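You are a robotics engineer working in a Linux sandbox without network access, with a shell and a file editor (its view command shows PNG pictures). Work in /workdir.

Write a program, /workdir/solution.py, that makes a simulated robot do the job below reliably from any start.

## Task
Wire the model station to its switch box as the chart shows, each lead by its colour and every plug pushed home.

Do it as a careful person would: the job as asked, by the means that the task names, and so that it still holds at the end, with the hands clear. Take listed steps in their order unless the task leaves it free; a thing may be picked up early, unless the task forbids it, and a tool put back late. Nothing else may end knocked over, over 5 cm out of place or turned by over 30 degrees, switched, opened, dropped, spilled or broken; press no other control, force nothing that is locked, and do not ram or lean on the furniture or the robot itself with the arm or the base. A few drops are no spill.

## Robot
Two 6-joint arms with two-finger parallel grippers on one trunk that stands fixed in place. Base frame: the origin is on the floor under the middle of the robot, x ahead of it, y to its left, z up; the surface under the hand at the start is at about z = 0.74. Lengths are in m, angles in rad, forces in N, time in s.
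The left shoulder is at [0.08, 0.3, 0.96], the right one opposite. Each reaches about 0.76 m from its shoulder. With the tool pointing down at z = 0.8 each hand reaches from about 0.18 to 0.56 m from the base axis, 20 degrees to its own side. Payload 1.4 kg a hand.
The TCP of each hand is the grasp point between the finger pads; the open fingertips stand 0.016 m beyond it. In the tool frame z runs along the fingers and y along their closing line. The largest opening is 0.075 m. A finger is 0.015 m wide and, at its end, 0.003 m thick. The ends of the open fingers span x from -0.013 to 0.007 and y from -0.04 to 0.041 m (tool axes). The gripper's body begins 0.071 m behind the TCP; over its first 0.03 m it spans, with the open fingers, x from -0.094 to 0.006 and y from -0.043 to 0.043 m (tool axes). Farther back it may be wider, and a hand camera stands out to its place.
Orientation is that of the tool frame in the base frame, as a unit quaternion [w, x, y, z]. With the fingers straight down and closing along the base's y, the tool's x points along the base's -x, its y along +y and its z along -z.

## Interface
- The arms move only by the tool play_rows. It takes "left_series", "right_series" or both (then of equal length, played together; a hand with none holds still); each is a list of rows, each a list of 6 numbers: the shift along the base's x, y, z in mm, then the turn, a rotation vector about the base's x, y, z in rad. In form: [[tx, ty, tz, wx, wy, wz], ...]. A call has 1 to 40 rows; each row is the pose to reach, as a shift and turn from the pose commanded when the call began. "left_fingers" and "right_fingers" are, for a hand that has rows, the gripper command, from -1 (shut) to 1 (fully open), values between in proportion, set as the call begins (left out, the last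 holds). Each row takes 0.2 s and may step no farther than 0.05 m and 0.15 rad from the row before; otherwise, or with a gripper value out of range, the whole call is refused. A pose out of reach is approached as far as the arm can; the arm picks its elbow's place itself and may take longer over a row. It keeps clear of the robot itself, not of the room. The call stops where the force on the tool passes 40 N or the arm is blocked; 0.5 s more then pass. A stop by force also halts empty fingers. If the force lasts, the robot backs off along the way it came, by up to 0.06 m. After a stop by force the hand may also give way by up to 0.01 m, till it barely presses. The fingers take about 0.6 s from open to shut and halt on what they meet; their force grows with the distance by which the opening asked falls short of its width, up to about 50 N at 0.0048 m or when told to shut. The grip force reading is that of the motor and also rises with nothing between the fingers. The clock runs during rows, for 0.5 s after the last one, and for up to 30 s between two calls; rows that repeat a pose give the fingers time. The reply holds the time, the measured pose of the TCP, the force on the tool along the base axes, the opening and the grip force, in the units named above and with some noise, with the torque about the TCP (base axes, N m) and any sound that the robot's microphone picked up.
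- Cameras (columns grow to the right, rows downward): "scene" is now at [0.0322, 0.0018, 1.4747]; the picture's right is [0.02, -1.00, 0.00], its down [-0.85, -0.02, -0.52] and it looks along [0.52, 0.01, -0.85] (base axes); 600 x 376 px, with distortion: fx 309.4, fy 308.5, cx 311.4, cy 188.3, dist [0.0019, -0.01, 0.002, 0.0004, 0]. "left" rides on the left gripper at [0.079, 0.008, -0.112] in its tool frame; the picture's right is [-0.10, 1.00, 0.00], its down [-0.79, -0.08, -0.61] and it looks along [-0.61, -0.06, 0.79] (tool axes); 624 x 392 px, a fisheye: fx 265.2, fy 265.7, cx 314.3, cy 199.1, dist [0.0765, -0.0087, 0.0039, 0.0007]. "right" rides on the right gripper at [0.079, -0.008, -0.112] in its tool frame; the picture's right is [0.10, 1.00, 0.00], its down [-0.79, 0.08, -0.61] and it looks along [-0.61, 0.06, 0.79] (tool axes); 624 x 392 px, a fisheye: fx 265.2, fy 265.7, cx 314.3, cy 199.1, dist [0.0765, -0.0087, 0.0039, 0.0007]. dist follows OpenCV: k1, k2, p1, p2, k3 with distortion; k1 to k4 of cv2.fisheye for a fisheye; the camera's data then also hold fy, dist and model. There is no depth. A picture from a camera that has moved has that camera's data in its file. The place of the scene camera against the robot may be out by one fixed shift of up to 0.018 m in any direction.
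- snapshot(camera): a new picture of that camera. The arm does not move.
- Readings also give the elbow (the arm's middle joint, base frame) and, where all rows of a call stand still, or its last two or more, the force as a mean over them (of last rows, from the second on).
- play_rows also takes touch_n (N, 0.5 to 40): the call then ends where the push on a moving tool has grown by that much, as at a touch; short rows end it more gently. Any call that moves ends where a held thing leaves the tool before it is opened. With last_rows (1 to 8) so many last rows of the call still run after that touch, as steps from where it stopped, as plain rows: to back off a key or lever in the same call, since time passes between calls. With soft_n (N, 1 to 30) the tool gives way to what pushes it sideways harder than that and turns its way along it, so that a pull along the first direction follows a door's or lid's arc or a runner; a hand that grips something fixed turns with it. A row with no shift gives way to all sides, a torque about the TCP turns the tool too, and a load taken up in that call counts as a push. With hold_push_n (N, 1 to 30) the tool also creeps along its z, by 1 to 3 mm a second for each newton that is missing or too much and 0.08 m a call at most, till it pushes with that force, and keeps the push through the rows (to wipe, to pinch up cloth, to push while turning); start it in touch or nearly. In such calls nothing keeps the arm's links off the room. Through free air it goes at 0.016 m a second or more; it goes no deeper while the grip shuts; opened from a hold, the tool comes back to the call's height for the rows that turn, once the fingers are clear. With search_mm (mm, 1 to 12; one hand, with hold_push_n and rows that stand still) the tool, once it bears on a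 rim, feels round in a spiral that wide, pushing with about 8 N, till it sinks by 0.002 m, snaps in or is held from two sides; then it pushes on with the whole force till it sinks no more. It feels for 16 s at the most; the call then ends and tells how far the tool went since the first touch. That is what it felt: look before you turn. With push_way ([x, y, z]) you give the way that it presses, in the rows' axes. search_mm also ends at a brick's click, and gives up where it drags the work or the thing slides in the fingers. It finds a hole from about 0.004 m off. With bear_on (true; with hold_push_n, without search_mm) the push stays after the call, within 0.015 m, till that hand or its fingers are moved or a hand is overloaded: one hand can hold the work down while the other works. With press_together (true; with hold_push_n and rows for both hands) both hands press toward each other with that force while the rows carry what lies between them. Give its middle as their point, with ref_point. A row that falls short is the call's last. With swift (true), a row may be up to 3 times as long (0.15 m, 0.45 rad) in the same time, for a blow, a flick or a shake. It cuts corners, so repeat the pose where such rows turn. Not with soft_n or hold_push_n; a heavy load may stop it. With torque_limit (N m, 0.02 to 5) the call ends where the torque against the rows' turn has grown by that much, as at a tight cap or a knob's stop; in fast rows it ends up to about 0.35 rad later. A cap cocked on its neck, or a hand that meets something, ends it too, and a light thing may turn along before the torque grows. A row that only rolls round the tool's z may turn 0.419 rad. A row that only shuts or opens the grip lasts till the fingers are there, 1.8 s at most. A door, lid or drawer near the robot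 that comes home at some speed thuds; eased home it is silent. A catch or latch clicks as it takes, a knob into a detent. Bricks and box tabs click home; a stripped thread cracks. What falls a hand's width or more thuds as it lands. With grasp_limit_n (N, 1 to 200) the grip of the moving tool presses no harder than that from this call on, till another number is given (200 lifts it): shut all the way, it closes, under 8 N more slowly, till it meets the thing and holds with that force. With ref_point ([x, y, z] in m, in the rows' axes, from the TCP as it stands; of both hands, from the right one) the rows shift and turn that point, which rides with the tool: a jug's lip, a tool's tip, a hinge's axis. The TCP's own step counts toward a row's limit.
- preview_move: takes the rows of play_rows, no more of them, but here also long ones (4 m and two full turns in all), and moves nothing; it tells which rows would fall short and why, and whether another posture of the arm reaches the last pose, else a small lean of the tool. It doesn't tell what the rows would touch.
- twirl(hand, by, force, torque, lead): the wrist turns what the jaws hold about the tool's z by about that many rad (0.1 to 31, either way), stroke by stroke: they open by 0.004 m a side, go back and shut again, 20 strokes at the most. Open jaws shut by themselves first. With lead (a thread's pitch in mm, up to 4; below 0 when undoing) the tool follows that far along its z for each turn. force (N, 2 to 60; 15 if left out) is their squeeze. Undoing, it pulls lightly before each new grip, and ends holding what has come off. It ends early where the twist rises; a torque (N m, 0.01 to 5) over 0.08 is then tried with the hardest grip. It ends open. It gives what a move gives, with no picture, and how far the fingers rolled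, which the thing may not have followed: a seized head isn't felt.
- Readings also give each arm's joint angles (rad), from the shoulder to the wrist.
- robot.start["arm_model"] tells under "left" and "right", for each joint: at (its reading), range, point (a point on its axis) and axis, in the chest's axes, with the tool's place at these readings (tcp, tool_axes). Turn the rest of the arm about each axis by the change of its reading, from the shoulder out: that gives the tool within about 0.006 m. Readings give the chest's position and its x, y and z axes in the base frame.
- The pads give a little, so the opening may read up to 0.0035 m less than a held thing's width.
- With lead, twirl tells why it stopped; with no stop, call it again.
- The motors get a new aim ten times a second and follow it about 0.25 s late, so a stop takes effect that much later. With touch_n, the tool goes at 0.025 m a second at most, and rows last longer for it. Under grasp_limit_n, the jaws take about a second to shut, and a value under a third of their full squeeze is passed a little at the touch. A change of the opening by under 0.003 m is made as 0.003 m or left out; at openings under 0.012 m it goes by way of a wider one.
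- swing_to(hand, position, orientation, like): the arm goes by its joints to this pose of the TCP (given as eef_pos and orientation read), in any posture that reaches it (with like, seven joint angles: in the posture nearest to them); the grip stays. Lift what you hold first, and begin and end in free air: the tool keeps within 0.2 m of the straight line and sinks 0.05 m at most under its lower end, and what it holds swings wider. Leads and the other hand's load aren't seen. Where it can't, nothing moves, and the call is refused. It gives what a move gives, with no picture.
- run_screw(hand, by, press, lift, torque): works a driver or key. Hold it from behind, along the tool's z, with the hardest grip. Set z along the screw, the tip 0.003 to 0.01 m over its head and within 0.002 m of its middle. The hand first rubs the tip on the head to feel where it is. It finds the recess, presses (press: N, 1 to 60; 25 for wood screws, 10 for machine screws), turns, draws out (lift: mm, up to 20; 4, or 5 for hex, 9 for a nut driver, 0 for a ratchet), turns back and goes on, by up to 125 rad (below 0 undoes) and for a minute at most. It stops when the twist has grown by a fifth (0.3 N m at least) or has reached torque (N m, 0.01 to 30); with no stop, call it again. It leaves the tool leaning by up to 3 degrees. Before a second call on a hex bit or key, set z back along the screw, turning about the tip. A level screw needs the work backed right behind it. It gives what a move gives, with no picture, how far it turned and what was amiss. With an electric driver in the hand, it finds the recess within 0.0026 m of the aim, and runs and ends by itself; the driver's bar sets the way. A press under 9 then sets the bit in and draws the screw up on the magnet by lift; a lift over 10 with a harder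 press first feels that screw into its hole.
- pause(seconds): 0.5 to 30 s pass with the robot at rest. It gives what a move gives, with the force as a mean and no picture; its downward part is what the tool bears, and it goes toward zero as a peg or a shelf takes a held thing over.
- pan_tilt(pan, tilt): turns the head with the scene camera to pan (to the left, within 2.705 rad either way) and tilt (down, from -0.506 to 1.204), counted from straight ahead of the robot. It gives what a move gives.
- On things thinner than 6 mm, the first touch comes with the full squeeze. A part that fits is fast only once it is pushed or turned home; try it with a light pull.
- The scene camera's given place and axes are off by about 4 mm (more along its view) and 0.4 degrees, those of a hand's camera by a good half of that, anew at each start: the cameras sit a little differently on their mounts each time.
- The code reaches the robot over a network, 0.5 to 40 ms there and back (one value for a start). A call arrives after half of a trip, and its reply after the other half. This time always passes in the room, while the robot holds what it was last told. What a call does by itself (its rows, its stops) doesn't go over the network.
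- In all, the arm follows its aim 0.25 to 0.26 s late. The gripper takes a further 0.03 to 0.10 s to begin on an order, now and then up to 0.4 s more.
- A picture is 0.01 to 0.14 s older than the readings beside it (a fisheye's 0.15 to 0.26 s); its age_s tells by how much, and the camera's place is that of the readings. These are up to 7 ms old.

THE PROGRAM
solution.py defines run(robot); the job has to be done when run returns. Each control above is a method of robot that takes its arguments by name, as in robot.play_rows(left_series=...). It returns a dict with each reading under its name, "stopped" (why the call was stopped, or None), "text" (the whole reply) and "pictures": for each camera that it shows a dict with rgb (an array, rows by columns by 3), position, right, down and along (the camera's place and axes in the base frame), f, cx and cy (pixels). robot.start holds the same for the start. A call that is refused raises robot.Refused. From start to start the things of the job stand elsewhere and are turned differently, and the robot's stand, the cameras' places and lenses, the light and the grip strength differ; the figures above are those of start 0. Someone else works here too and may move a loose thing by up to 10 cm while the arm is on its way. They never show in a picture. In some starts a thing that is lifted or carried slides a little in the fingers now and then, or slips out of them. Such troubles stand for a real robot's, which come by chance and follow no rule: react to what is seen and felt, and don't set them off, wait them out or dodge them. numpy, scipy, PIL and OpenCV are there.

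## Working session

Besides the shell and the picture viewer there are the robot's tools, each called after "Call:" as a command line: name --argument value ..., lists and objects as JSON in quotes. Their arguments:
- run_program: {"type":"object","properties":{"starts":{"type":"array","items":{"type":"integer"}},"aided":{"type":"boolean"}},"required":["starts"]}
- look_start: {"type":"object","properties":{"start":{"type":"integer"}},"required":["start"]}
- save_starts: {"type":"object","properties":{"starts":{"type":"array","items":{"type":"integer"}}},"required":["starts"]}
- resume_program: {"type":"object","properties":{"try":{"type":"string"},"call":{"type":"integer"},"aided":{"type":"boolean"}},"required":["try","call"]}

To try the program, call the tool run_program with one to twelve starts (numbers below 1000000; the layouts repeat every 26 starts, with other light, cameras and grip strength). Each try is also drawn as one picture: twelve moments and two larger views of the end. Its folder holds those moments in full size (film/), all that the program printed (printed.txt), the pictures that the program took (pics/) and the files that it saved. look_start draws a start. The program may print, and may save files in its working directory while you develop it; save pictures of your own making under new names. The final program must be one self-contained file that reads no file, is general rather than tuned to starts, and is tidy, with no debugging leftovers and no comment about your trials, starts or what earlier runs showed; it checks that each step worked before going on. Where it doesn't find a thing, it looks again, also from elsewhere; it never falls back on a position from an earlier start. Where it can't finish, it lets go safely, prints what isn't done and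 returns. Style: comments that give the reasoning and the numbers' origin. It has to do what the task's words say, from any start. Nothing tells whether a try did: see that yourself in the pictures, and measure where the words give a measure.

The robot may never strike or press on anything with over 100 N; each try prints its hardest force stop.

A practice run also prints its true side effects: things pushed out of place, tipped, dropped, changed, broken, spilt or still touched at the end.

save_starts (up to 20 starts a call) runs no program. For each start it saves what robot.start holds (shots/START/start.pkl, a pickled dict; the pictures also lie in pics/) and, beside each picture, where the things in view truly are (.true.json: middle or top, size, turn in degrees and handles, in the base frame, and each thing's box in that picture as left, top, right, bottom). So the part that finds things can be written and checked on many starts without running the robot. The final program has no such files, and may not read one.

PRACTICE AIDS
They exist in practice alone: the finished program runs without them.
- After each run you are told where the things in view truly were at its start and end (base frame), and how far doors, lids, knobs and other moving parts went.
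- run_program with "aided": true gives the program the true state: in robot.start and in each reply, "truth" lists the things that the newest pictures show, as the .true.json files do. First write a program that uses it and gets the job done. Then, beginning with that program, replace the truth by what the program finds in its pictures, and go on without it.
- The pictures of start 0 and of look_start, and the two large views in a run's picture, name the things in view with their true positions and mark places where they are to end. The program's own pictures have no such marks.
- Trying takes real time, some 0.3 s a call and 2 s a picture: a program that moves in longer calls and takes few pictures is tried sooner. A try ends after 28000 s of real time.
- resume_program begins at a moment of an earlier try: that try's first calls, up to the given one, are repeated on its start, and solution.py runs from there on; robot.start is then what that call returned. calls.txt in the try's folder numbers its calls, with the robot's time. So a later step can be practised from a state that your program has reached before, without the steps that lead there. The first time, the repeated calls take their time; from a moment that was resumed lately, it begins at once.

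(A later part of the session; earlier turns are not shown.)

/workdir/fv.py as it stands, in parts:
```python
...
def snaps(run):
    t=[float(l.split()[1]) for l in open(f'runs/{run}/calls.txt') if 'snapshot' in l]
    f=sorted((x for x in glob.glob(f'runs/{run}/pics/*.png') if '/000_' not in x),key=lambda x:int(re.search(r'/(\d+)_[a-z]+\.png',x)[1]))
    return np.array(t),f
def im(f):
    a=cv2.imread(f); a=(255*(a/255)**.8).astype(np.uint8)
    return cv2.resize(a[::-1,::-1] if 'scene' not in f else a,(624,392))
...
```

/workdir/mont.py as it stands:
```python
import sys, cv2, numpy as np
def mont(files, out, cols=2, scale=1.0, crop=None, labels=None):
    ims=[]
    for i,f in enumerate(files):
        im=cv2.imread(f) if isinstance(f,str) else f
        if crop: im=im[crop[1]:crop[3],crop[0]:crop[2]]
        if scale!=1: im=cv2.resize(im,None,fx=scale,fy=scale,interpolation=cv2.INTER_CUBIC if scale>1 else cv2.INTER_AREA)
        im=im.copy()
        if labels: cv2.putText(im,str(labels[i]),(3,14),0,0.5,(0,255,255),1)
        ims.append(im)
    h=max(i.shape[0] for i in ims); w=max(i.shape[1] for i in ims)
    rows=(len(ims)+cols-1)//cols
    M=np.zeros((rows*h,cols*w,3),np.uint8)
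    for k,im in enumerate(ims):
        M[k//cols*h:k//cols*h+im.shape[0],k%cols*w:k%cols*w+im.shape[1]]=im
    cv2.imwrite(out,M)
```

Call:
run_program --starts '[201,204,205,206,208,209,211,212,213,214,215,216]'

```text
start 201: the program ran to its end; ended at 1555 s after 1056 calls; force stops 0; side effects: none; picture: runs/038_start201/film.png
truly, at the start (base frame, m): red lead middle [0.243, 0.25, 0.743]; red plug middle [0.195, 0.171, 0.746], turned 155.0 degrees; red plug middle [0.233, 0.158, 0.746], turned -13.0 degrees; yellow lead middle [0.36, 0.377, 0.743]; yellow plug middle [0.306, 0.302, 0.746], turned -10.0 degrees; yellow plug middle [0.343, 0.286, 0.746], turned 166.0 degrees; green lead middle [0.335, 0.287, 0.743]; green plug middle [0.286, 0.21, 0.746], turned 148.0 degrees; green plug middle [0.323, 0.196, 0.746], turned 103.0 degrees; blue lead middle [0.448, 0.36, 0.743]; blue plug middle [0.441, 0.268, 0.746], turned 12.0 degrees; blue plug middle [0.48, 0.273, 0.746], turned 36.0 degrees; orange lead middle [0.26, -0.505, 0.743]; orange plug middle [0.236, -0.416, 0.746], turned 10.0 degrees; orange plug middle [0.276, -0.414, 0.746], turned 10.0 degrees; black lead middle [0.362, -0.427, 0.743]
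truly, at the end (base frame, m): red lead middle [0.302, 0.112, 0.763]; red plug middle [0.309, 0.076, 0.758], turned -91.0 degrees; red plug middle [0.414, 0.074, 0.798], turned 91.0 degrees; yellow lead middle [0.29, 0.108, 0.762]; yellow plug middle [0.309, 0.034, 0.758], turned 90.0 degrees; yellow plug middle [0.414, 0.136, 0.798], turned -96.0 degrees; green lead middle [0.319, -0.032, 0.773]; green plug middle [0.309, -0.008, 0.758], turned -90.0 degrees; green plug middle [0.414, -0.112, 0.798], turned -91.0 degrees; blue lead middle [0.287, -0.003, 0.781]; blue plug middle [0.414, 0.012, 0.798], turned 90.0 degrees; blue plug middle [0.309, -0.05, 0.758], turned 93.0 degrees; orange lead middle [0.298, -0.168, 0.779]; orange plug middle [0.414, -0.236, 0.798], turned 90.0 degrees; orange plug middle [0.308, -0.092, 0.758], turned -79.0 degrees; black lead middle [0.316, -0.127, 0.772]
All plugs are home.

start 204: the program ran to its end; ended at 1109 s after 844 calls; force stops 0; side effects: none; picture: runs/038_start204/film.png
truly, at the start (base frame, m): red lead middle [0.367, 0.447, 0.743]; red plug middle [0.32, 0.368, 0.746], turned 157.0 degrees; red plug middle [0.358, 0.355, 0.746], turned 123.0 degrees; yellow lead middle [0.399, 0.366, 0.743]; yellow plug middle [0.394, 0.272, 0.746], turned 20.0 degrees; yellow plug middle [0.432, 0.284, 0.746], turned -177.0 degrees; green lead middle [0.534, 0.41, 0.743]; green plug middle [0.479, 0.336, 0.746], turned 149.0 degrees; green plug middle [0.516, 0.32, 0.746], turned 150.0 degrees; blue lead middle [0.656, 0.38, 0.743]; blue plug middle [0.662, 0.288, 0.746], turned 20.0 degrees; blue plug middle [0.7, 0.299, 0.746], turned 44.0 degrees; orange lead middle [0.293, -0.337, 0.743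]; orange plug middle [0.333, -0.255, 0.746], turned -31.0 degrees; orange plug middle [0.365, -0.28, 0.746], turned -31.0 degrees; black lead middle [0.43, -0.329, 0.743]
truly, at the end (base frame, m): red lead middle [0.403, 0.162, 0.765]; red plug middle [0.409, 0.126, 0.758], turned -92.0 degrees; red plug middle [0.514, 0.124, 0.798], turned 99.0 degrees; yellow lead middle [0.395, 0.165, 0.762]; yellow plug middle [0.409, 0.084, 0.758], turned 95.0 degrees; yellow plug middle [0.514, 0.186, 0.798], turned 96.0 degrees; green lead middle [0.425, 0.023, 0.777]; green plug middle [0.409, 0.042, 0.758], turned -93.0 degrees; green plug middle [0.514, -0.062, 0.798], turned -124.0 degrees; blue lead middle [0.39, 0.059, 0.765]; blue plug middle [0.409, 0.0, 0.758], turned 90.0 degrees; blue plug middle [0.514, 0.062, 0.798], turned -87.0 degrees; orange lead middle [0.395, -0.135, 0.766]; orange plug middle [0.409, -0.042, 0.758], turned -83.0 degrees; orange plug middle [0.514, -0.186, 0.798], turned 93.0 degrees; black lead middle [0.412, -0.074, 0.77]
All plugs are home.

start 205: the program ran to its end; ended at 1372 s after 1015 calls; force stops 1, the hardest at 40 N; side effects: none; picture: runs/038_start205/film.png
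truly, at the start (base frame, m): red lead middle [0.337, 0.284, 0.743]; red plug middle [0.303, 0.198, 0.746], turned 165.0 degrees; red plug middle [0.343, 0.192, 0.746], turned -3.0 degrees; yellow lead middle [0.462, 0.314, 0.743]; yellow plug middle [0.433, 0.226, 0.746], turned -2.0 degrees; yellow plug middle [0.473, 0.222, 0.746], turned 158.0 degrees; green lead middle [0.51, 0.386, 0.743]; green plug middle [0.492, 0.296, 0.746], turned 174.0 degrees; green plug middle [0.532, 0.297, 0.746], turned 174.0 degrees; blue lead middle [0.66, 0.429, 0.743]; blue plug middle [0.63, 0.342, 0.746], turned -3.0 degrees; blue plug middle [0.669, 0.337, 0.746], turned 22.0 degrees; orange lead middle [0.372, -0.322, 0.743]; orange plug middle [0.343, -0.235, 0.746], turned 14.0 degrees; orange plug middle [0.383, -0.23, 0.746], turned 14.0 degrees; black lead middle [0.523, -0.46, 0.743]
truly, at the end (base frame, m): red lead middle [0.396, 0.155, 0.768]; red plug middle [0.409, 0.126, 0.758], turned 91.0 degrees; red plug middle [0.514, 0.124, 0.798], turned 94.0 degrees; yellow lead middle [0.389, 0.158, 0.769]; yellow plug middle [0.409, 0.084, 0.758], turned 94.0 degrees; yellow plug middle [0.514, 0.186, 0.798], turned 98.0 degrees; green lead middle [0.426, 0.023, 0.777]; green plug middle [0.409, 0.042, 0.758], turned 96.0 degrees; green plug middle [0.514, -0.062, 0.798], turned -91.0 degrees; blue lead middle [0.391, 0.058, 0.764]; blue plug middle [0.409, 0.0, 0.758], turned 90.0 degrees; blue plug middle [0.514, 0.062, 0.798], turned -83.0 degrees; orange lead middle [0.395, -0.135, 0.765]; orange plug middle [0.409, -0.042, 0.758], turned 87.0 degrees; orange plug middle [0.514, -0.186, 0.798], turned -17.0 degrees; black lead middle [0.415, -0.076, 0.771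]
purple plug in switch box socket 7: the fingers do not hold the plug by its body (0.0 m)
purple plug in switch box socket 7: the fingers do not hold the plug by its body (0.0 m)
purple plug in switch box socket 7: the fingers do not hold the plug by its body (0.0 m)
purple plug in switch box socket 7: a finger has landed on something
blue plug in switch box socket 4: the arm was stopped
All plugs are home.

start 206: the program ran to its end; ended at 1251 s after 944 calls; force stops 0; side effects: none; picture: runs/038_start206/film.png
truly, at the start (base frame, m): red lead middle [0.362, 0.264, 0.743]; red plug middle [0.329, 0.178, 0.746], turned 166.0 degrees; red plug middle [0.369, 0.172, 0.746], turned -2.0 degrees; yellow lead middle [0.412, 0.421, 0.743]; yellow plug middle [0.395, 0.33, 0.746], turned 6.0 degrees; yellow plug middle [0.435, 0.332, 0.746], turned 164.0 degrees; green lead middle [0.496, 0.347, 0.743]; green plug middle [0.48, 0.256, 0.746], turned 176.0 degrees; green plug middle [0.52, 0.258, 0.746], turned 176.0 degrees; blue lead middle [0.687, 0.375, 0.743]; blue plug middle [0.643, 0.294, 0.746], turned -12.0 degrees; blue plug middle [0.682, 0.283, 0.746], turned 12.0 degrees; orange lead middle [0.337, -0.292, 0.743]; orange plug middle [0.337, -0.2, 0.746], turned -4.0 degrees; orange plug middle [0.376, -0.208, 0.746], turned -4.0 degrees; black lead middle [0.505, -0.322, 0.743]
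truly, at the end (base frame, m): red lead middle [0.396, 0.157, 0.773]; red plug middle [0.409, 0.126, 0.758], turned 91.0 degrees; red plug middle [0.514, 0.124, 0.798], turned 99.0 degrees; yellow lead middle [0.388, 0.155, 0.773]; yellow plug middle [0.409, 0.084, 0.758], turned 91.0 degrees; yellow plug middle [0.514, 0.186, 0.798], turned 97.0 degrees; green lead middle [0.427, 0.024, 0.777]; green plug middle [0.409, 0.042, 0.758], turned 93.0 degrees; green plug middle [0.514, -0.062, 0.798], turned 78.0 degrees; blue lead middle [0.414, -0.003, 0.774]; blue plug middle [0.409, 0.0, 0.758], turned -90.0 degrees; blue plug middle [0.514, 0.062, 0.798], turned -92.0 degrees; orange lead middle [0.395, -0.135, 0.767]; orange plug middle [0.409, -0.042, 0.758], turned 83.0 degrees; orange plug middle [0.514, -0.186, 0.798], turned 88.0 degrees; black lead middle [0.426, -0.084, 0.776]
blue plug in switch box socket 4: the plug has slid in the fingers
All plugs are home.

start 208: the program ran to its end; ended at 1258 s after 954 calls; force stops 0; side effects: none; picture: runs/038_start208/film.png
truly, at the start (base frame, m): red lead middle [0.363, 0.259, 0.746]; red plug middle [0.353, 0.167, 0.746], turned 11.0 degrees; red plug middle [0.392, 0.174, 0.746], turned 11.0 degrees; yellow lead middle [0.341, 0.337, 0.743]; yellow plug middle [0.376, 0.252, 0.746], turned 36.0 degrees; yellow plug middle [0.408, 0.274, 0.746], turned -153.0 degrees; green lead middle [0.514, 0.352, 0.743]; green plug middle [0.474, 0.268, 0.746], turned 160.0 degrees; green plug middle [0.513, 0.26, 0.746], turned 161.0 degrees; blue lead middle [0.614, 0.391, 0.743]; blue plug middle [0.585, 0.304, 0.746], turned -2.0 degrees; blue plug middle [0.625, 0.3, 0.746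], turned 23.0 degrees; orange lead middle [0.29, -0.355, 0.743]; orange plug middle [0.29, -0.263, 0.746], turned 146.0 degrees; orange plug middle [0.329, -0.272, 0.746], turned -8.0 degrees; black lead middle [0.309, -0.266, 0.745]
truly, at the end (base frame, m): red lead middle [0.399, 0.159, 0.764]; red plug middle [0.409, 0.126, 0.758], turned 90.0 degrees; red plug middle [0.514, 0.124, 0.798], turned 92.0 degrees; yellow lead middle [0.389, 0.159, 0.772]; yellow plug middle [0.409, 0.084, 0.758], turned 95.0 degrees; yellow plug middle [0.514, 0.186, 0.798], turned 96.0 degrees; green lead middle [0.425, 0.022, 0.777]; green plug middle [0.409, 0.042, 0.758], turned 94.0 degrees; green plug middle [0.514, -0.062, 0.798], turned 88.0 degrees; blue lead middle [0.392, 0.055, 0.781]; blue plug middle [0.514, 0.062, 0.798], turned 90.0 degrees; blue plug middle [0.409, 0.0, 0.758], turned 90.0 degrees; orange lead middle [0.395, -0.135, 0.766]; orange plug middle [0.409, -0.042, 0.758], turned 76.0 degrees; orange plug middle [0.514, -0.186, 0.798], turned 85.0 degrees; black lead middle [0.409, -0.073, 0.77]
blue plug in switch box socket 4: the plug is not where it was
blue plug in switch box socket 4: the plug has slid in the fingers
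All plugs are home.

start 209: the program ran to its end; ended at 1145 s after 877 calls; force stops 0; side effects: none; picture: runs/038_start209/film.png
truly, at the start (base frame, m): red lead middle [0.259, 0.331, 0.742]; red plug middle [0.289, 0.244, 0.746], turned -149.0 degrees; red plug middle [0.323, 0.265, 0.746], turned -149.0 degrees; yellow lead middle [0.411, 0.31, 0.743]; yellow plug middle [0.411, 0.218, 0.746], turned 17.0 degrees; yellow plug middle [0.45, 0.226, 0.746], turned 174.0 degrees; green lead middle [0.474, 0.424, 0.743]; green plug middle [0.481, 0.333, 0.746], turned -170.0 degrees; green plug middle [0.519, 0.344, 0.746], turned -170.0 degrees; blue lead middle [0.637, 0.368, 0.743]; blue plug middle [0.572, 0.302, 0.746], turned -28.0 degrees; blue plug middle [0.606, 0.281, 0.746], turned -4.0 degrees; orange lead middle [0.329, -0.447, 0.743]; orange plug middle [0.346, -0.357, 0.746], turned -15.0 degrees; orange plug middle [0.383, -0.373, 0.746], turned -14.0 degrees; black lead middle [0.351, -0.337, 0.743]
truly, at the end (base frame, m): red lead middle [0.405, 0.162, 0.764]; red plug middle [0.409, 0.126, 0.758], turned -92.0 degrees; red plug middle [0.514, 0.124, 0.798], turned 97.0 degrees; yellow lead middle [0.393, 0.162, 0.761]; yellow plug middle [0.409, 0.084, 0.758], turned 93.0 degrees; yellow plug middle [0.514, 0.186, 0.798], turned 92.0 degrees; green lead middle [0.425, 0.023, 0.777]; green plug middle [0.409, 0.042, 0.758], turned 93.0 degrees; green plug middle [0.514, -0.062, 0.798], turned 157.0 degrees; blue lead middle [0.39, 0.059, 0.765]; blue plug middle [0.409, 0.0, 0.758], turned 97.0 degrees; blue plug middle [0.514, 0.062, 0.798], turned 93.0 degrees; orange lead middle [0.394, -0.133,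 0.772]; orange plug middle [0.409, -0.042, 0.758], turned 91.0 degrees; orange plug middle [0.514, -0.186, 0.798], turned -87.0 degrees; black lead middle [0.413, -0.075, 0.77]
All plugs are home.

start 211: the program ran to its end; ended at 3425 s after 1688 calls; force stops 0; side effects: none; picture: runs/038_start211/film.png
truly, at the start (base frame, m): red lead middle [0.272, 0.216, 0.743]; red plug middle [0.29, 0.125, 0.746], turned -162.0 degrees; red plug middle [0.326, 0.141, 0.746], turned 30.0 degrees; yellow lead middle [0.309, 0.374, 0.743]; yellow plug middle [0.331, 0.284, 0.746], turned 30.0 degrees; yellow plug middle [0.367, 0.301, 0.746], turned -173.0 degrees; green lead middle [0.423, 0.266, 0.743]; green plug middle [0.414, 0.175, 0.746], turned 180.0 degrees; green plug middle [0.453, 0.179, 0.746], turned -180.0 degrees; blue lead middle [0.567, 0.356, 0.743]; blue plug middle [0.574, 0.264, 0.746], turned 20.0 degrees; blue plug middle [0.612, 0.275, 0.746], turned 45.0 degrees; orange lead middle [0.295, -0.363, 0.743]; orange plug middle [0.271, -0.275, 0.746], turned 4.0 degrees; orange plug middle [0.311, -0.272, 0.746], turned 2.0 degrees; black lead middle [0.333, -0.365, 0.743]
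truly, at the end (base frame, m): red lead middle [0.346, 0.106, 0.768]; red plug middle [0.359, 0.076, 0.758], turned -121.0 degrees; red plug middle [0.464, 0.074, 0.798], turned -161.0 degrees; yellow lead middle [0.339, 0.107, 0.77]; yellow plug middle [0.359, 0.034, 0.758], turned 139.0 degrees; yellow plug middle [0.464, 0.136, 0.798], turned 94.0 degrees; green lead middle [0.376, -0.026, 0.778]; green plug middle [0.359, -0.008, 0.758], turned -99.0 degrees; green plug middle [0.464, -0.112, 0.798], turned 95.0 degrees; blue lead middle [0.341, 0.01, 0.765]; blue plug middle [0.359, -0.05, 0.758], turned -100.0 degrees; blue plug middle [0.464, 0.012, 0.798], turned -88.0 degrees; orange lead middle [0.386, -0.081, 0.779]; orange plug middle [0.344, -0.152, 0.761], turned 158.0 degrees; orange plug middle [0.354, -0.162, 0.752], turned -157.0 degrees; black lead middle [0.361, -0.123, 0.768]
e plug cannot be reached
orange plug in switch box socket 5: the plug cannot be reached
orange plug in switch box socket 5: the plug is not where it was
orange plug in switch box socket 5: out of reach
orange plug in switch box socket 5: the plug lies out of this grip's reach
orange plug in switch box socket 5: the plug cannot be reached
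orange plug in switch box socket 5: the plug lies out of this grip's reach
orange plug in switch box socket 5: the plug is not where it was
orange plug in switch box socket 5: the plug is not where it was
orange plug in switch box socket 5: the plug is not where it was
orange plug in switch box socket 5: the plug is not where it was
orange plug in switch box socket 5: the plug is not where it was
orange plug in switch box socket 5: the plug cannot be reached
orange plug in switch box socket 5: the plug is not where it was
orange plug in switch box socket 5: the plug is not where it was
orange plug in switch box socket 5: the plug cannot be reached
orange plug in switch box socket 5: the plug is not where it was
orange plug in switch box socket 5: the plug cannot be reached
orange plug in switch box socket 5: the plug is not where it was
orange plug in switch box socket 5: the plug is not where it was
orange plug in switch box socket 5: the plug cannot be reached
orange plug in switch box socket 5: the plug lies out of this grip's reach
orange plug in switch box socket 5: the plug cannot be reached
orange plug in switch box socket 5: the plug cannot be reached
orange plug in switch box socket 5: the plug cannot be reached
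orange plug in switch box socket 5: a finger has landed on something
orange plug in switch box socket 5: the plug cannot be reached
orange plug in switch box socket 5: the plug is not where it was
orange plug in switch box socket 5: a finger has landed on something
orange plug in switch box socket 5: the plug cannot be reached
orange plug in switch box socket 5: the plug cannot be reached
orange plug in switch box socket 5: the plug is not where it was
orange plug in switch box socket 5: the plug cannot be reached
orange plug in switch box socket 5: the plug cannot be reached
orange plug in switch box socket 5: the plug cannot be reached
orange plug in switch box socket 5: the plug cannot be reached
orange plug in switch box socket 5: the plug is not where it was
orange plug in switch box socket 5: the plug cannot be reached
Not done: orange plug in switch box socket 5; orange plug in station socket CABIN

start 212: the program ran to its end; ended at 1073 s after 809 calls; force stops 0; side effects: none; picture: runs/038_start212/film.png
truly, at the start (base frame, m): red lead middle [0.398, 0.241, 0.743]; red plug middle [0.345, 0.166, 0.746], turned 150.0 degrees; red plug middle [0.381, 0.15, 0.746], turned -15.0 degrees; yellow lead middle [0.319, 0.346, 0.743]; yellow plug middle [0.339, 0.255, 0.746], turned 29.0 degrees; yellow plug middle [0.373, 0.272, 0.746], turned -162.0 degrees; green lead middle [0.48, 0.35, 0.743]; green plug middle [0.476, 0.258, 0.746], turned -177.0 degrees; green plug middle [0.515, 0.265, 0.746], turned -176.0 degrees; blue lead middle [0.578, 0.38, 0.743]; blue plug middle [0.589, 0.289, 0.746], turned 23.0 degrees; blue plug middle [0.626, 0.302, 0.746], turned 47.0 degrees; orange lead middle [0.328, -0.325, 0.743];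 orange plug middle [0.309, -0.235, 0.746], turned 7.0 degrees; orange plug middle [0.349, -0.235, 0.746], turned 7.0 degrees; black lead middle [0.435, -0.339, 0.743]
truly, at the end (base frame, m): red lead middle [0.396, 0.157, 0.771]; red plug middle [0.409, 0.126, 0.758], turned 91.0 degrees; red plug middle [0.514, 0.124, 0.798], turned 103.0 degrees; yellow lead middle [0.388, 0.156, 0.773]; yellow plug middle [0.409, 0.084, 0.758], turned -174.0 degrees; yellow plug middle [0.514, 0.186, 0.798], turned -135.0 degrees; green lead middle [0.426, 0.024, 0.777]; green plug middle [0.409, 0.042, 0.758], turned -95.0 degrees; green plug middle [0.514, -0.062, 0.798], turned 84.0 degrees; blue lead middle [0.392, 0.061, 0.765]; blue plug middle [0.409, 0.0, 0.758], turned 83.0 degrees; blue plug middle [0.514, 0.062, 0.798], turned 86.0 degrees; orange lead middle [0.395, -0.135, 0.766]; orange plug middle [0.409, -0.042, 0.758], turned -89.0 degrees; orange plug middle [0.514, -0.186, 0.798], turned 93.0 degrees; black lead middle [0.414, -0.075, 0.77]
All plugs are home.

start 213: the program ran to its end; ended at 1264 s after 949 calls; force stops 0; side effects: none; picture: runs/038_start213/film.png
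truly, at the start (base frame, m): red lead middle [0.271, 0.421, 0.743]; red plug middle [0.268, 0.329, 0.746], turned -175.0 degrees; red plug middle [0.308, 0.336, 0.746], turned 15.0 degrees; yellow lead middle [0.324, 0.351, 0.744]; yellow plug middle [0.303, 0.263, 0.746], turned -1.0 degrees; yellow plug middle [0.343, 0.261, 0.746], turned 154.0 degrees; green lead middle [0.411, 0.451, 0.743]; green plug middle [0.434, 0.362, 0.746], turned -160.0 degrees; green plug middle [0.469, 0.38, 0.746], turned -160.0 degrees; blue lead middle [0.563, 0.463, 0.743]; blue plug middle [0.548, 0.372, 0.746], turned 7.0 degrees; blue plug middle [0.588, 0.375, 0.746], turned 32.0 degrees; orange lead middle [0.261, -0.231, 0.743]; orange plug middle [0.266, -0.139, 0.746], turned -8.0 degrees; orange plug middle [0.304, -0.15, 0.746], turned -8.0 degrees; black lead middle [0.422, -0.35, 0.743]
truly, at the end (base frame, m): red lead middle [0.368, 0.189, 0.764]; red plug middle [0.359, 0.176, 0.758], turned 79.0 degrees; red plug middle [0.464, 0.174, 0.798], turned 90.0 degrees; yellow lead middle [0.342, 0.212, 0.762]; yellow plug middle [0.359, 0.134, 0.758], turned -92.0 degrees; yellow plug middle [0.464, 0.236, 0.798], turned -93.0 degrees; green lead middle [0.375, 0.072, 0.777]; green plug middle [0.359, 0.092, 0.758], turned -99.0 degrees; green plug middle [0.464, -0.012, 0.798], turned 89.0 degrees; blue lead middle [0.34, 0.109, 0.765]; blue plug middle [0.359, 0.05, 0.758], turned -90.0 degrees; blue plug middle [0.464, 0.112, 0.798], turned -91.0 degrees; orange lead middle [0.345, -0.083, 0.776]; orange plug middle [0.464, -0.136, 0.798], turned 88.0 degrees; orange plug middle [0.359, 0.008, 0.758], turned -75.0 degrees; black lead middle [0.365, -0.026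, 0.771]
All plugs are home.

start 214: the program ran to its end; ended at 1378 s after 1043 calls; force stops 2, the hardest at 40 N; side effects: none; picture: runs/038_start214/film.png
truly, at the start (base frame, m): red lead middle [0.227, 0.361, 0.743]; red plug middle [0.24, 0.269, 0.746], turned -166.0 degrees; red plug middle [0.278, 0.284, 0.746], turned 26.0 degrees; yellow lead middle [0.284, 0.27, 0.745]; yellow plug middle [0.241, 0.19, 0.746], turned -15.0 degrees; yellow plug middle [0.279, 0.178, 0.746], turned -6.0 degrees; green lead middle [0.382, 0.319, 0.743]; green plug middle [0.34, 0.238, 0.746], turned 158.0 degrees; green plug middle [0.378, 0.228, 0.746], turned 159.0 degrees; blue lead middle [0.5, 0.334, 0.743]; blue plug middle [0.486, 0.243, 0.746], turned 8.0 degrees; blue plug middle [0.526, 0.246, 0.746], turned 32.0 degrees; orange lead middle [0.295, -0.299, 0.743]; orange plug middle [0.228, -0.272, 0.746], turned 30.0 degrees; orange plug middle [0.255, -0.193, 0.746], turned -159.0 degrees; black lead middle [0.351, -0.427, 0.743]
truly, at the end (base frame, m): red lead middle [0.347, 0.106, 0.764]; red plug middle [0.359, 0.076, 0.758], turned 91.0 degrees; red plug middle [0.464, 0.074, 0.798], turned -93.0 degrees; yellow lead middle [0.344, 0.116, 0.77]; yellow plug middle [0.464, 0.136, 0.798], turned 87.0 degrees; yellow plug middle [0.359, 0.034, 0.758], turned -91.0 degrees; green lead middle [0.35, -0.078, 0.777]; green plug middle [0.359, -0.008, 0.758], turned 98.0 degrees; green plug middle [0.464, -0.112, 0.798], turned 93.0 degrees; blue lead middle [0.345, 0.014, 0.769]; blue plug middle [0.464, 0.012, 0.798], turned 90.0 degrees; blue plug middle [0.359, -0.05, 0.758], turned 86.0 degrees; orange lead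 middle [0.345, -0.182, 0.778]; orange plug middle [0.464, -0.236, 0.798], turned 92.0 degrees; orange plug middle [0.359, -0.092, 0.758], turned 77.0 degrees; black lead middle [0.364, -0.127, 0.775]
All plugs are home.

start 215: the program ran to its end; ended at 1206 s after 908 calls; force stops 1, the hardest at 40 N; side effects: none; picture: runs/038_start215/film.png
truly, at the start (base frame, m): red lead middle [0.366, 0.429, 0.743]; red plug middle [0.313, 0.353, 0.746], turned 151.0 degrees; red plug middle [0.351, 0.338, 0.746], turned -16.0 degrees; yellow lead middle [0.299, 0.31, 0.745]; yellow plug middle [0.335, 0.228, 0.746], turned 31.0 degrees; yellow plug middle [0.369, 0.248, 0.746], turned -158.0 degrees; green lead middle [0.443, 0.41, 0.743]; green plug middle [0.478, 0.325, 0.746], turned -152.0 degrees; green plug middle [0.511, 0.348, 0.746], turned -151.0 degrees; blue lead middle [0.644, 0.388, 0.743]; blue plug middle [0.597, 0.308, 0.746], turned -14.0 degrees; blue plug middle [0.635, 0.296, 0.746], turned 10.0 degrees; orange lead middle [0.282, -0.281, 0.743]; orange plug middle [0.275, -0.189, 0.746], turned 0.0 degrees; orange plug middle [0.314, -0.195, 0.746], turned 0.0 degrees; black lead middle [0.435, -0.34, 0.743]
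truly, at the end (base frame, m): red lead middle [0.405, 0.166, 0.763]; red plug middle [0.409, 0.126, 0.758], turned 91.0 degrees; red plug middle [0.514, 0.124, 0.798], turned 91.0 degrees; yellow lead middle [0.39, 0.159, 0.765]; yellow plug middle [0.409, 0.084, 0.758], turned 90.0 degrees; yellow plug middle [0.514, 0.186, 0.798], turned 90.0 degrees; green lead middle [0.424, 0.022, 0.776]; green plug middle [0.409, 0.042, 0.758], turned 91.0 degrees; green plug middle [0.514, -0.062, 0.798], turned 95.0 degrees; blue lead middle [0.391, 0.059, 0.775]; blue plug middle [0.514, 0.062, 0.798], turned 90.0 degrees; blue plug middle [0.409, 0.0, 0.758], turned -90.0 degrees; orange lead middle [0.395, -0.133, 0.773]; orange plug middle [0.514, -0.186, 0.798], turned -89.0 degrees; orange plug middle [0.409, -0.042, 0.758], turned -87.0 degrees; black lead middle [0.415, -0.076, 0.77]
orange plug in switch box socket 5: the arm was stopped
blue plug in switch box socket 4: out of reach
All plugs are home.

start 216: the program ran to its end; ended at 1604 s after 1178 calls; force stops 0; side effects: none; picture: runs/038_start216/film.png
truly, at the start (base frame, m): red lead middle [0.2, 0.232, 0.743]; red plug middle [0.195, 0.14, 0.746], turned -177.0 degrees; red plug middle [0.235, 0.146, 0.746], turned 15.0 degrees; yellow lead middle [0.243, 0.305, 0.743]; yellow plug middle [0.242, 0.213, 0.746], turned 16.0 degrees; yellow plug middle [0.281, 0.221, 0.746], turned 174.0 degrees; green lead middle [0.366, 0.272, 0.743]; green plug middle [0.321, 0.191, 0.746], turned 157.0 degrees; green plug middle [0.36, 0.18, 0.746], turned 157.0 degrees; blue lead middle [0.515, 0.352, 0.743]; blue plug middle [0.496, 0.262, 0.746], turned 5.0 degrees; blue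 plug middle [0.536, 0.263, 0.746], turned 29.0 degrees; orange lead middle [0.195, -0.408, 0.743]; orange plug middle [0.177, -0.318, 0.746], turned 6.0 degrees; orange plug middle [0.217, -0.319, 0.746], turned 6.0 degrees; black lead middle [0.312, -0.468, 0.743]
truly, at the end (base frame, m): red lead middle [0.308, 0.108, 0.768]; red plug middle [0.414, 0.074, 0.798], turned 90.0 degrees; red plug middle [0.309, 0.076, 0.758], turned 85.0 degrees; yellow lead middle [0.291, 0.11, 0.775]; yellow plug middle [0.414, 0.136, 0.798], turned 89.0 degrees; yellow plug middle [0.309, 0.034, 0.758], turned -94.0 degrees; green lead middle [0.318, -0.035, 0.796]; green plug middle [0.309, -0.008, 0.758], turned -91.0 degrees; green plug middle [0.414, -0.112, 0.798], turned 90.0 degrees; blue lead middle [0.287, 0.0, 0.779]; blue plug middle [0.414, 0.012, 0.798], turned 90.0 degrees; blue plug middle [0.309, -0.05, 0.758], turned -93.0 degrees; orange lead middle [0.294, -0.178, 0.777]; orange plug middle [0.414, -0.236, 0.798], turned 90.0 degrees; orange plug middle [0.309, -0.092, 0.758], turned -87.0 degrees; black lead middle [0.313, -0.124, 0.771]
red plug in switch box socket 1: the arm was stopped
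green plug in station socket CLOCK: the pin does not find the hole
All plugs are home.
```

```bash
cd /workdir; cat t120.py; python t120.py 038; head -30 runs/038_start211/printed.txt; cat fv.py
```

```text
# top-down view of the wired box at the end of each run
import glob,re,json,sys,cv2,numpy as np
from mont import mont
exec(open('src/a_geom.py').read())
lay=json.load(open('lay.json')); ims=[];labs=[]
for d in sorted(sum([glob.glob(f'runs/{n}_start*') for n in sys.argv[1:]],[])):
    s=int(re.search(r'start(\d+)',d)[1]); x0,y0=lay[str(s%26)]; x0-=0.106
    fs=sorted(glob.glob(d+'/pics/*t.png'),key=lambda x:int(re.search(r'/(\d+)_[a-z]+\.png',x)[1]))[-8:]
    P=np.stack(np.meshgrid(x0+np.arange(0.1,-0.11,-0.0013),y0+np.arange(0.25,-0.25,-0.0013),[0.768],indexing='ij'),-1)[:,:,0]
    core=P[55:130,90:300]
    best=None
    for f in fs:
        j=json.load(open(f[:-3]+'json')); a=cv2.imread(f); j['rgb']=a; v=View(j)
        c=v.sample(a,core).max(-1)
        sc=(c>90).mean()-1.0*np.linalg.norm(v.p-core.mean((0,1)))
        if best is None or sc>best[0]: best=(sc,v.sample(a,P))
    ims.append((255*(best[1]/255)**.75).astype(np.uint8)); labs.append(s)
mont(ims,'v/a.png',4,1,labels=labs)
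orange plug in switch box socket 5: the plug is not where it was
orange plug in switch box socket 5: the plug cannot be reached
orange plug in switch box socket 5: the plug is not where it was
orange plug in switch box socket 5: the plug lies out of this grip's reach
orange plug in switch box socket 5: the plug is not where it was
orange plug in switch box socket 5: the plug lies out of this grip's reach
orange plug in switch box socket 5: the plug cannot be reached
orange plug in switch box socket 5: the plug cannot be reached
orange plug in switch box socket 5: the plug is not where it was
orange plug in switch box socket 5: out of reach
orange plug in switch box socket 5: the plug lies out of this grip's reach
orange plug in switch box socket 5: the plug cannot be reached
orange plug in switch box socket 5: the plug lies out of this grip's reach
orange plug in switch box socket 5: the plug is not where it was
orange plug in switch box socket 5: the plug is not where it was
orange plug in switch box socket 5: the plug is not where it was
orange plug in switch box socket 5: the plug is not where it was
orange plug in switch box socket 5: the plug is not where it was
orange plug in switch box socket 5: the plug cannot be reached
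orange plug in switch box socket 5: the plug is not where it was
orange plug in switch box socket 5: the plug is not where it was
orange plug in switch box socket 5: the plug cannot be reached
orange plug in switch box socket 5: the plug is not where it was
orange plug in switch box socket 5: the plug cannot be reached
orange plug in switch box socket 5: the plug is not where it was
orange plug in switch box socket 5: the plug is not where it was
orange plug in switch box socket 5: the plug cannot be reached
orange plug in switch box socket 5: the plug lies out of this grip's reach
orange plug in switch box socket 5: the plug cannot be reached
orange plug in switch box socket 5: the plug cannot be reached
# fv.py RUN t|last:N ...  : hand pictures of a final-build run at robot times
import sys,glob,re,cv2,numpy as np
from mont import mont
def snaps(run):
    t=[float(l.split()[1]) for l in open(f'runs/{run}/calls.txt') if 'snapshot' in l]
    f=sorted((x for x in glob.glob(f'runs/{run}/pics/*.png') if '/000_' not in x),key=lambda x:int(re.search(r'/(\d+)_[a-z]+\.png',x)[1]))
    return np.array(t),f
def im(f):
    a=cv2.imread(f); a=(255*(a/255)**.8).astype(np.uint8)
    return cv2.resize(a[::-1,::-1] if 'scene' not in f else a,(624,392))
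if __name__=='__main__':
    t,f=snaps(sys.argv[1]); print(len(t),len(f))
    ks=[]
    for a in sys.argv[2:]:
        if a.startswith('last:'): ks+=list(range(len(f)-int(a[5:]),len(f)))
        elif '-' in a: lo,hi=map(float,a.split('-')); ks+=list(np.where((t>=lo)&(t<=hi))[0])
        else: ks.append(int(np.abs(t-float(a)).argmin()))
    n=len(ks); cols,s=(2,1) if n<5 else (3,.8) if n<13 else (5,.5)
    mont([im(f[k]) for k in ks],'v/a.png',cols,s,labels=[int(t[k]) for k in ks])
```

View /workdir/runs/038_start211/film.png

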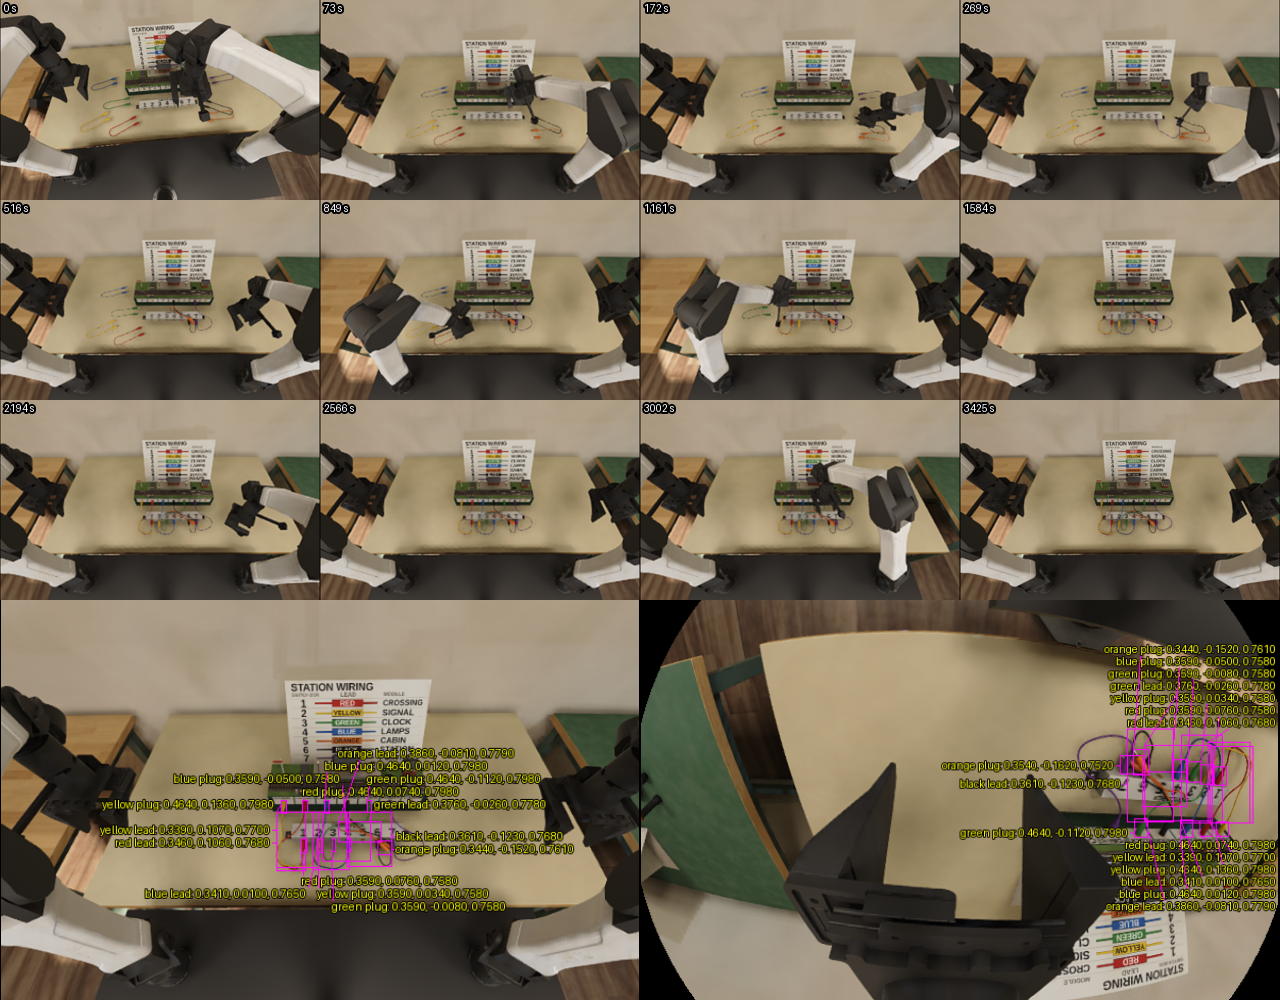

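View /workdir/v/a.png

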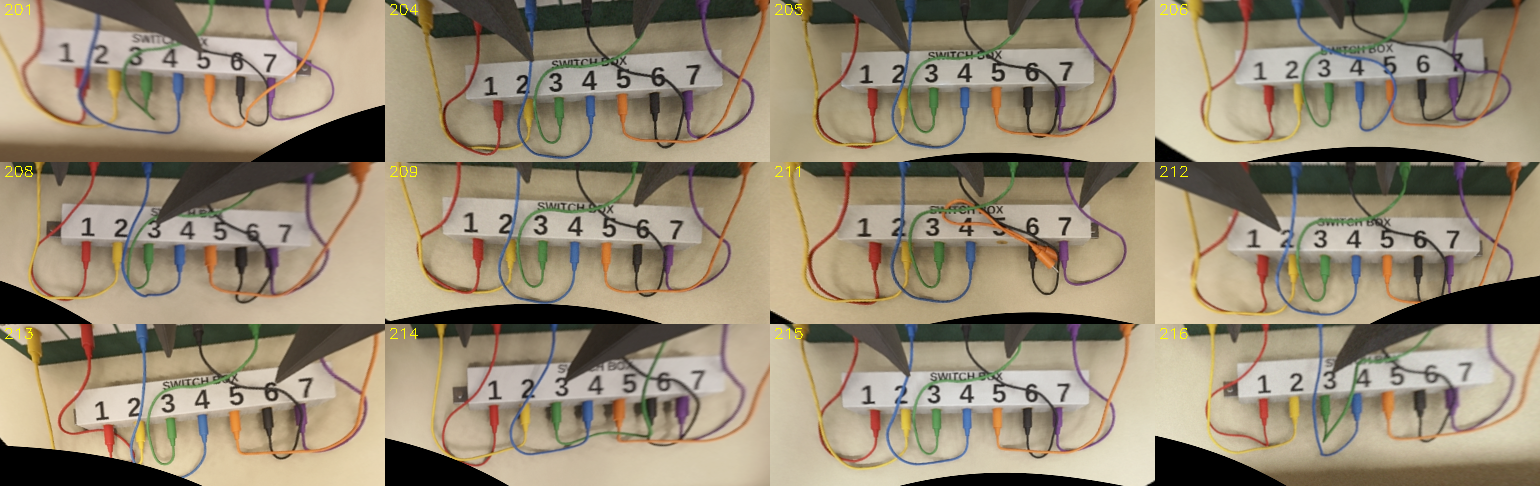

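```bash
cd /workdir && cp v/a.png v/end038.png; python - <<'E'
from fv import *
t,f=snaps('038_start211'); print(t[(t>200)&(t<560)].round())
E
```

```text
[220. 226. 233. 256. 260. 264. 270. 271. 291. 297. 304. 332. 337. 339.
 373. 379. 386. 410. 415. 417. 439. 445. 451. 510. 513. 516. 519. 522.
 532. 550.]
```

```bash
cd /workdir && python fv.py 038_start211 264 270 271 332 337 339 373 410 415 417 439 510
```

```text
483 483
```

View /workdir/v/a.png

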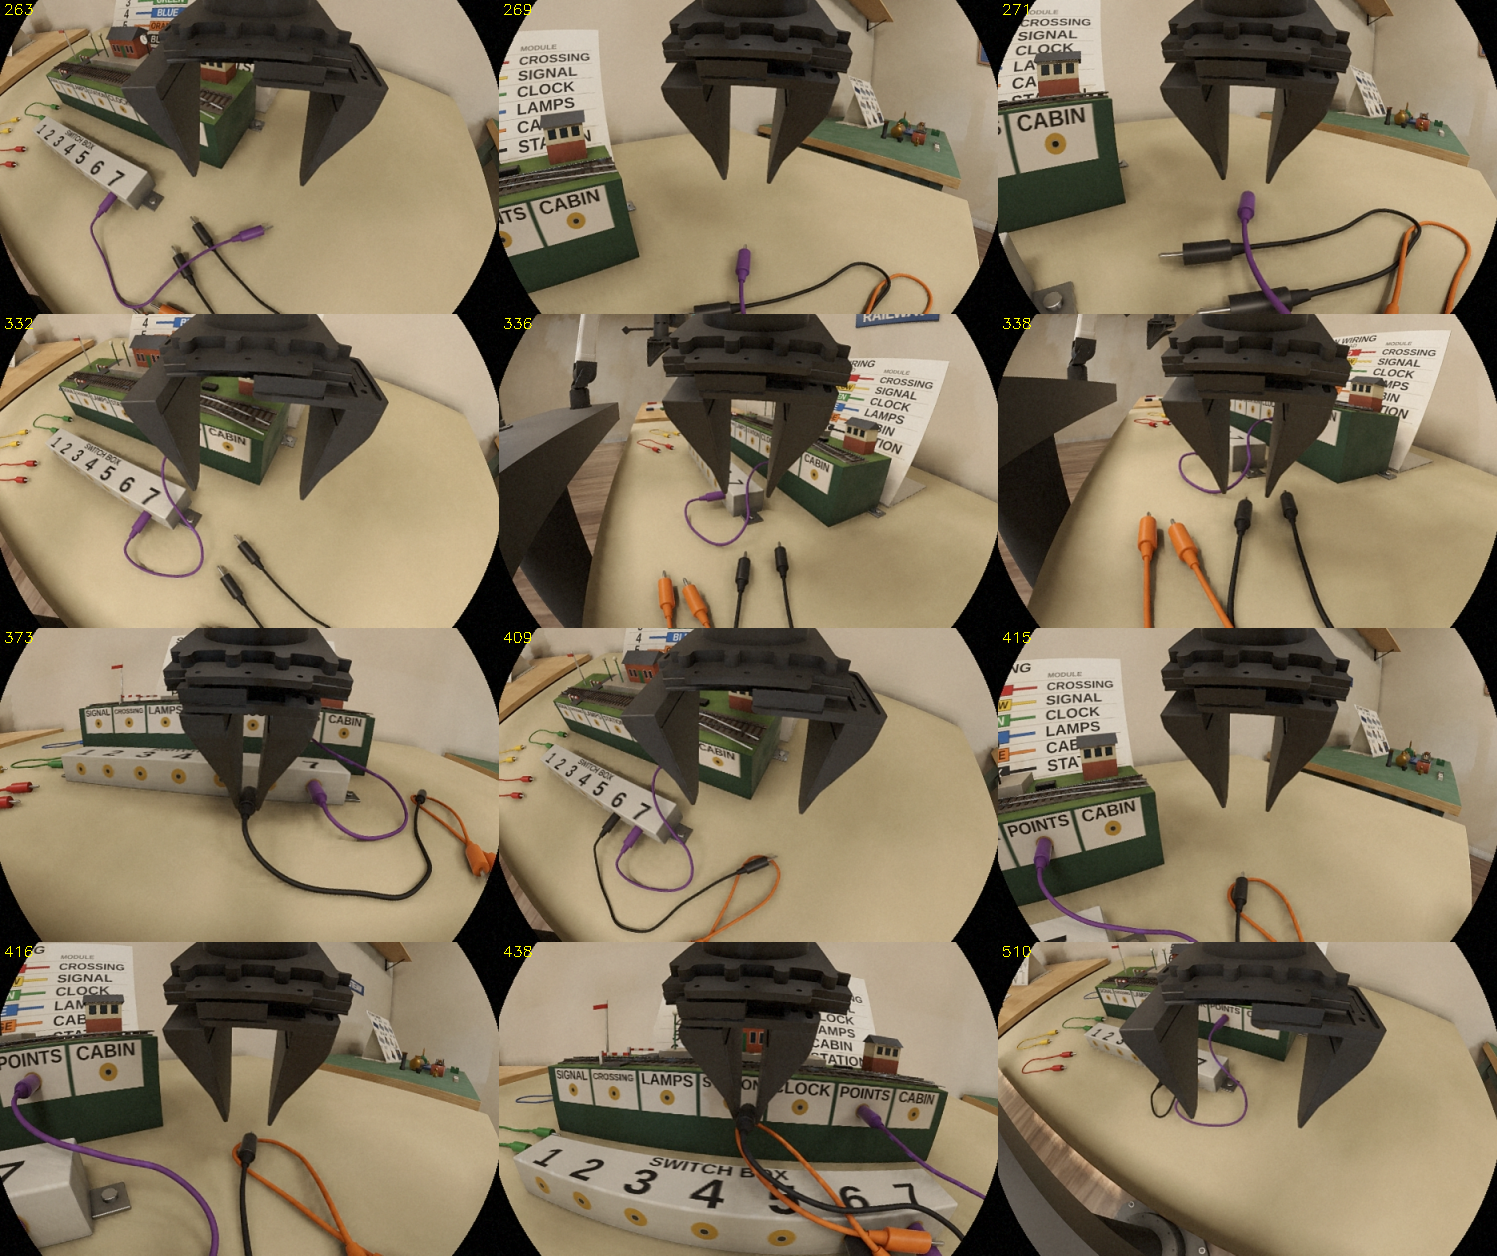

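```bash
cd /workdir; cat fh.py fr.py; python - <<'E'
from fv import *
t,f=snaps('038_start211')
ims=[]
for tt,box in ((271,(380,230,624,392)),(373,(460,160,624,330)),(410,(220,250,400,392)),(417,(230,200,420,392)),(439,(230,170,420,330)),(451,(230,170,420,330))):
    a=im(f[int(np.abs(t-tt).argmin())])[box[1]:box[3],box[0]:box[2]]
    ims.append(cv2.resize(a,None,fx=2.2,fy=2.2,interpolation=cv2.INTER_CUBIC))
mont(ims,'v/a.png',3)
E
```

```text
# fh.py RUN:t ... : the three insertion pictures ending at time t, zoomed on the fingers
from fv import *
ims=[];labs=[]
for a in sys.argv[1:]:
    run,tt=a.split(':'); run=run.replace('_','_start'); t,f=snaps(run); k=int(np.abs(t-float(tt)).argmin())
    for j in (k-1,k):
        c=im(f[j])[130:270,235:385]
        ims.append(cv2.resize((255*(c/255)**.75).astype(np.uint8),None,fx=2.6,fy=2.6,interpolation=cv2.INTER_CUBIC)); labs.append(f'{run[9:]}:{int(t[j])}')
mont(ims,'v/b.png',4,1,labels=labs)
# offline replay of the tracking for a final-build run (needs shots/START/start.pkl)
from dv import *
from fv import snaps
def replay_final(run,until=1e9,show=None):
    st=pickle.load(open(f'shots/{run.split("start")[1]}/start.pkl','rb'))
    class R_: start=st
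    arms=[Arm(R_,'left'),Arm(R_,'right')]; rig=Rig(arms)
    mount={}
    for a in arms:
        v=View(st['pictures'][a.side]); p,R=a.chain.pose(a.q); mount[a.side]=(R.T@(v.p-p),R.T@v.R)
    t,f=snaps(run)
    L=[l.split() for l in open(f'runs/{run}/calls.txt')]; idx=[i for i,l in enumerate(L) if l[3]=='snapshot']
    good={'left':0,'right':0}; learned=False; out=[]
    for k,x in enumerate(f):
        if t[k]>until: break
        d=json.load(open(x[:-3]+'json')); d['rgb']=cv2.imread(x)[...,::-1]; v=View(d)
        side=x.split('_')[-1][:-4]
        if side=='scene': rig.set(rig.locate(v)[0]); continue
        a=arms[side=='right']; mp,mR=mount[side]; R=v.R@mR.T; q=a.chain.solve(v.p-R@mp,R)
        if q is None: continue
        a.q=q; d6=lambda j: 0<j<len(idx) and idx[j]-idx[j-1]==6
        touch=d6(k) and d6(k+1); a.gap=0.011 if d6(k) or d6(k+1) else 0.028 if v.p[2]<0.93 or not learned else 0.075
        a.place(v)
        for fg in a.fingers(): v.cover(fg,2)
        v.free[int(.74*392):,125:499]=0
        before=a.pose()[0]; rest=a.rest; v.p0,v.R0=v.p,v.R
        ok=(rig.track(a,v,learn=not touch) if good[side] else rig.lock(a,v,17))
        v.ok,v.t,v.arm,v.state=ok,t[k],a,rig.state; out.append(v)
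        if show and show[0]<=t[k]<=show[1]: print(int(t[k]),side,'T'*touch,ok,getattr(v,'fit',None),np.round((a.pose()[0]-before)*1000,1),np.round(a.pose()[0],4),np.round(rig.box.pose,4))
        if touch: a.rest=rest
        if ok and not learned:
            good[side]+=1; rig.gather(v)
            if good['right']==6: rig.learn(); learned=True
    return rig,out
if __name__=='__main__':
    replay_final(sys.argv[1],float(sys.argv[3]),(float(sys.argv[2]),float(sys.argv[3])))
```

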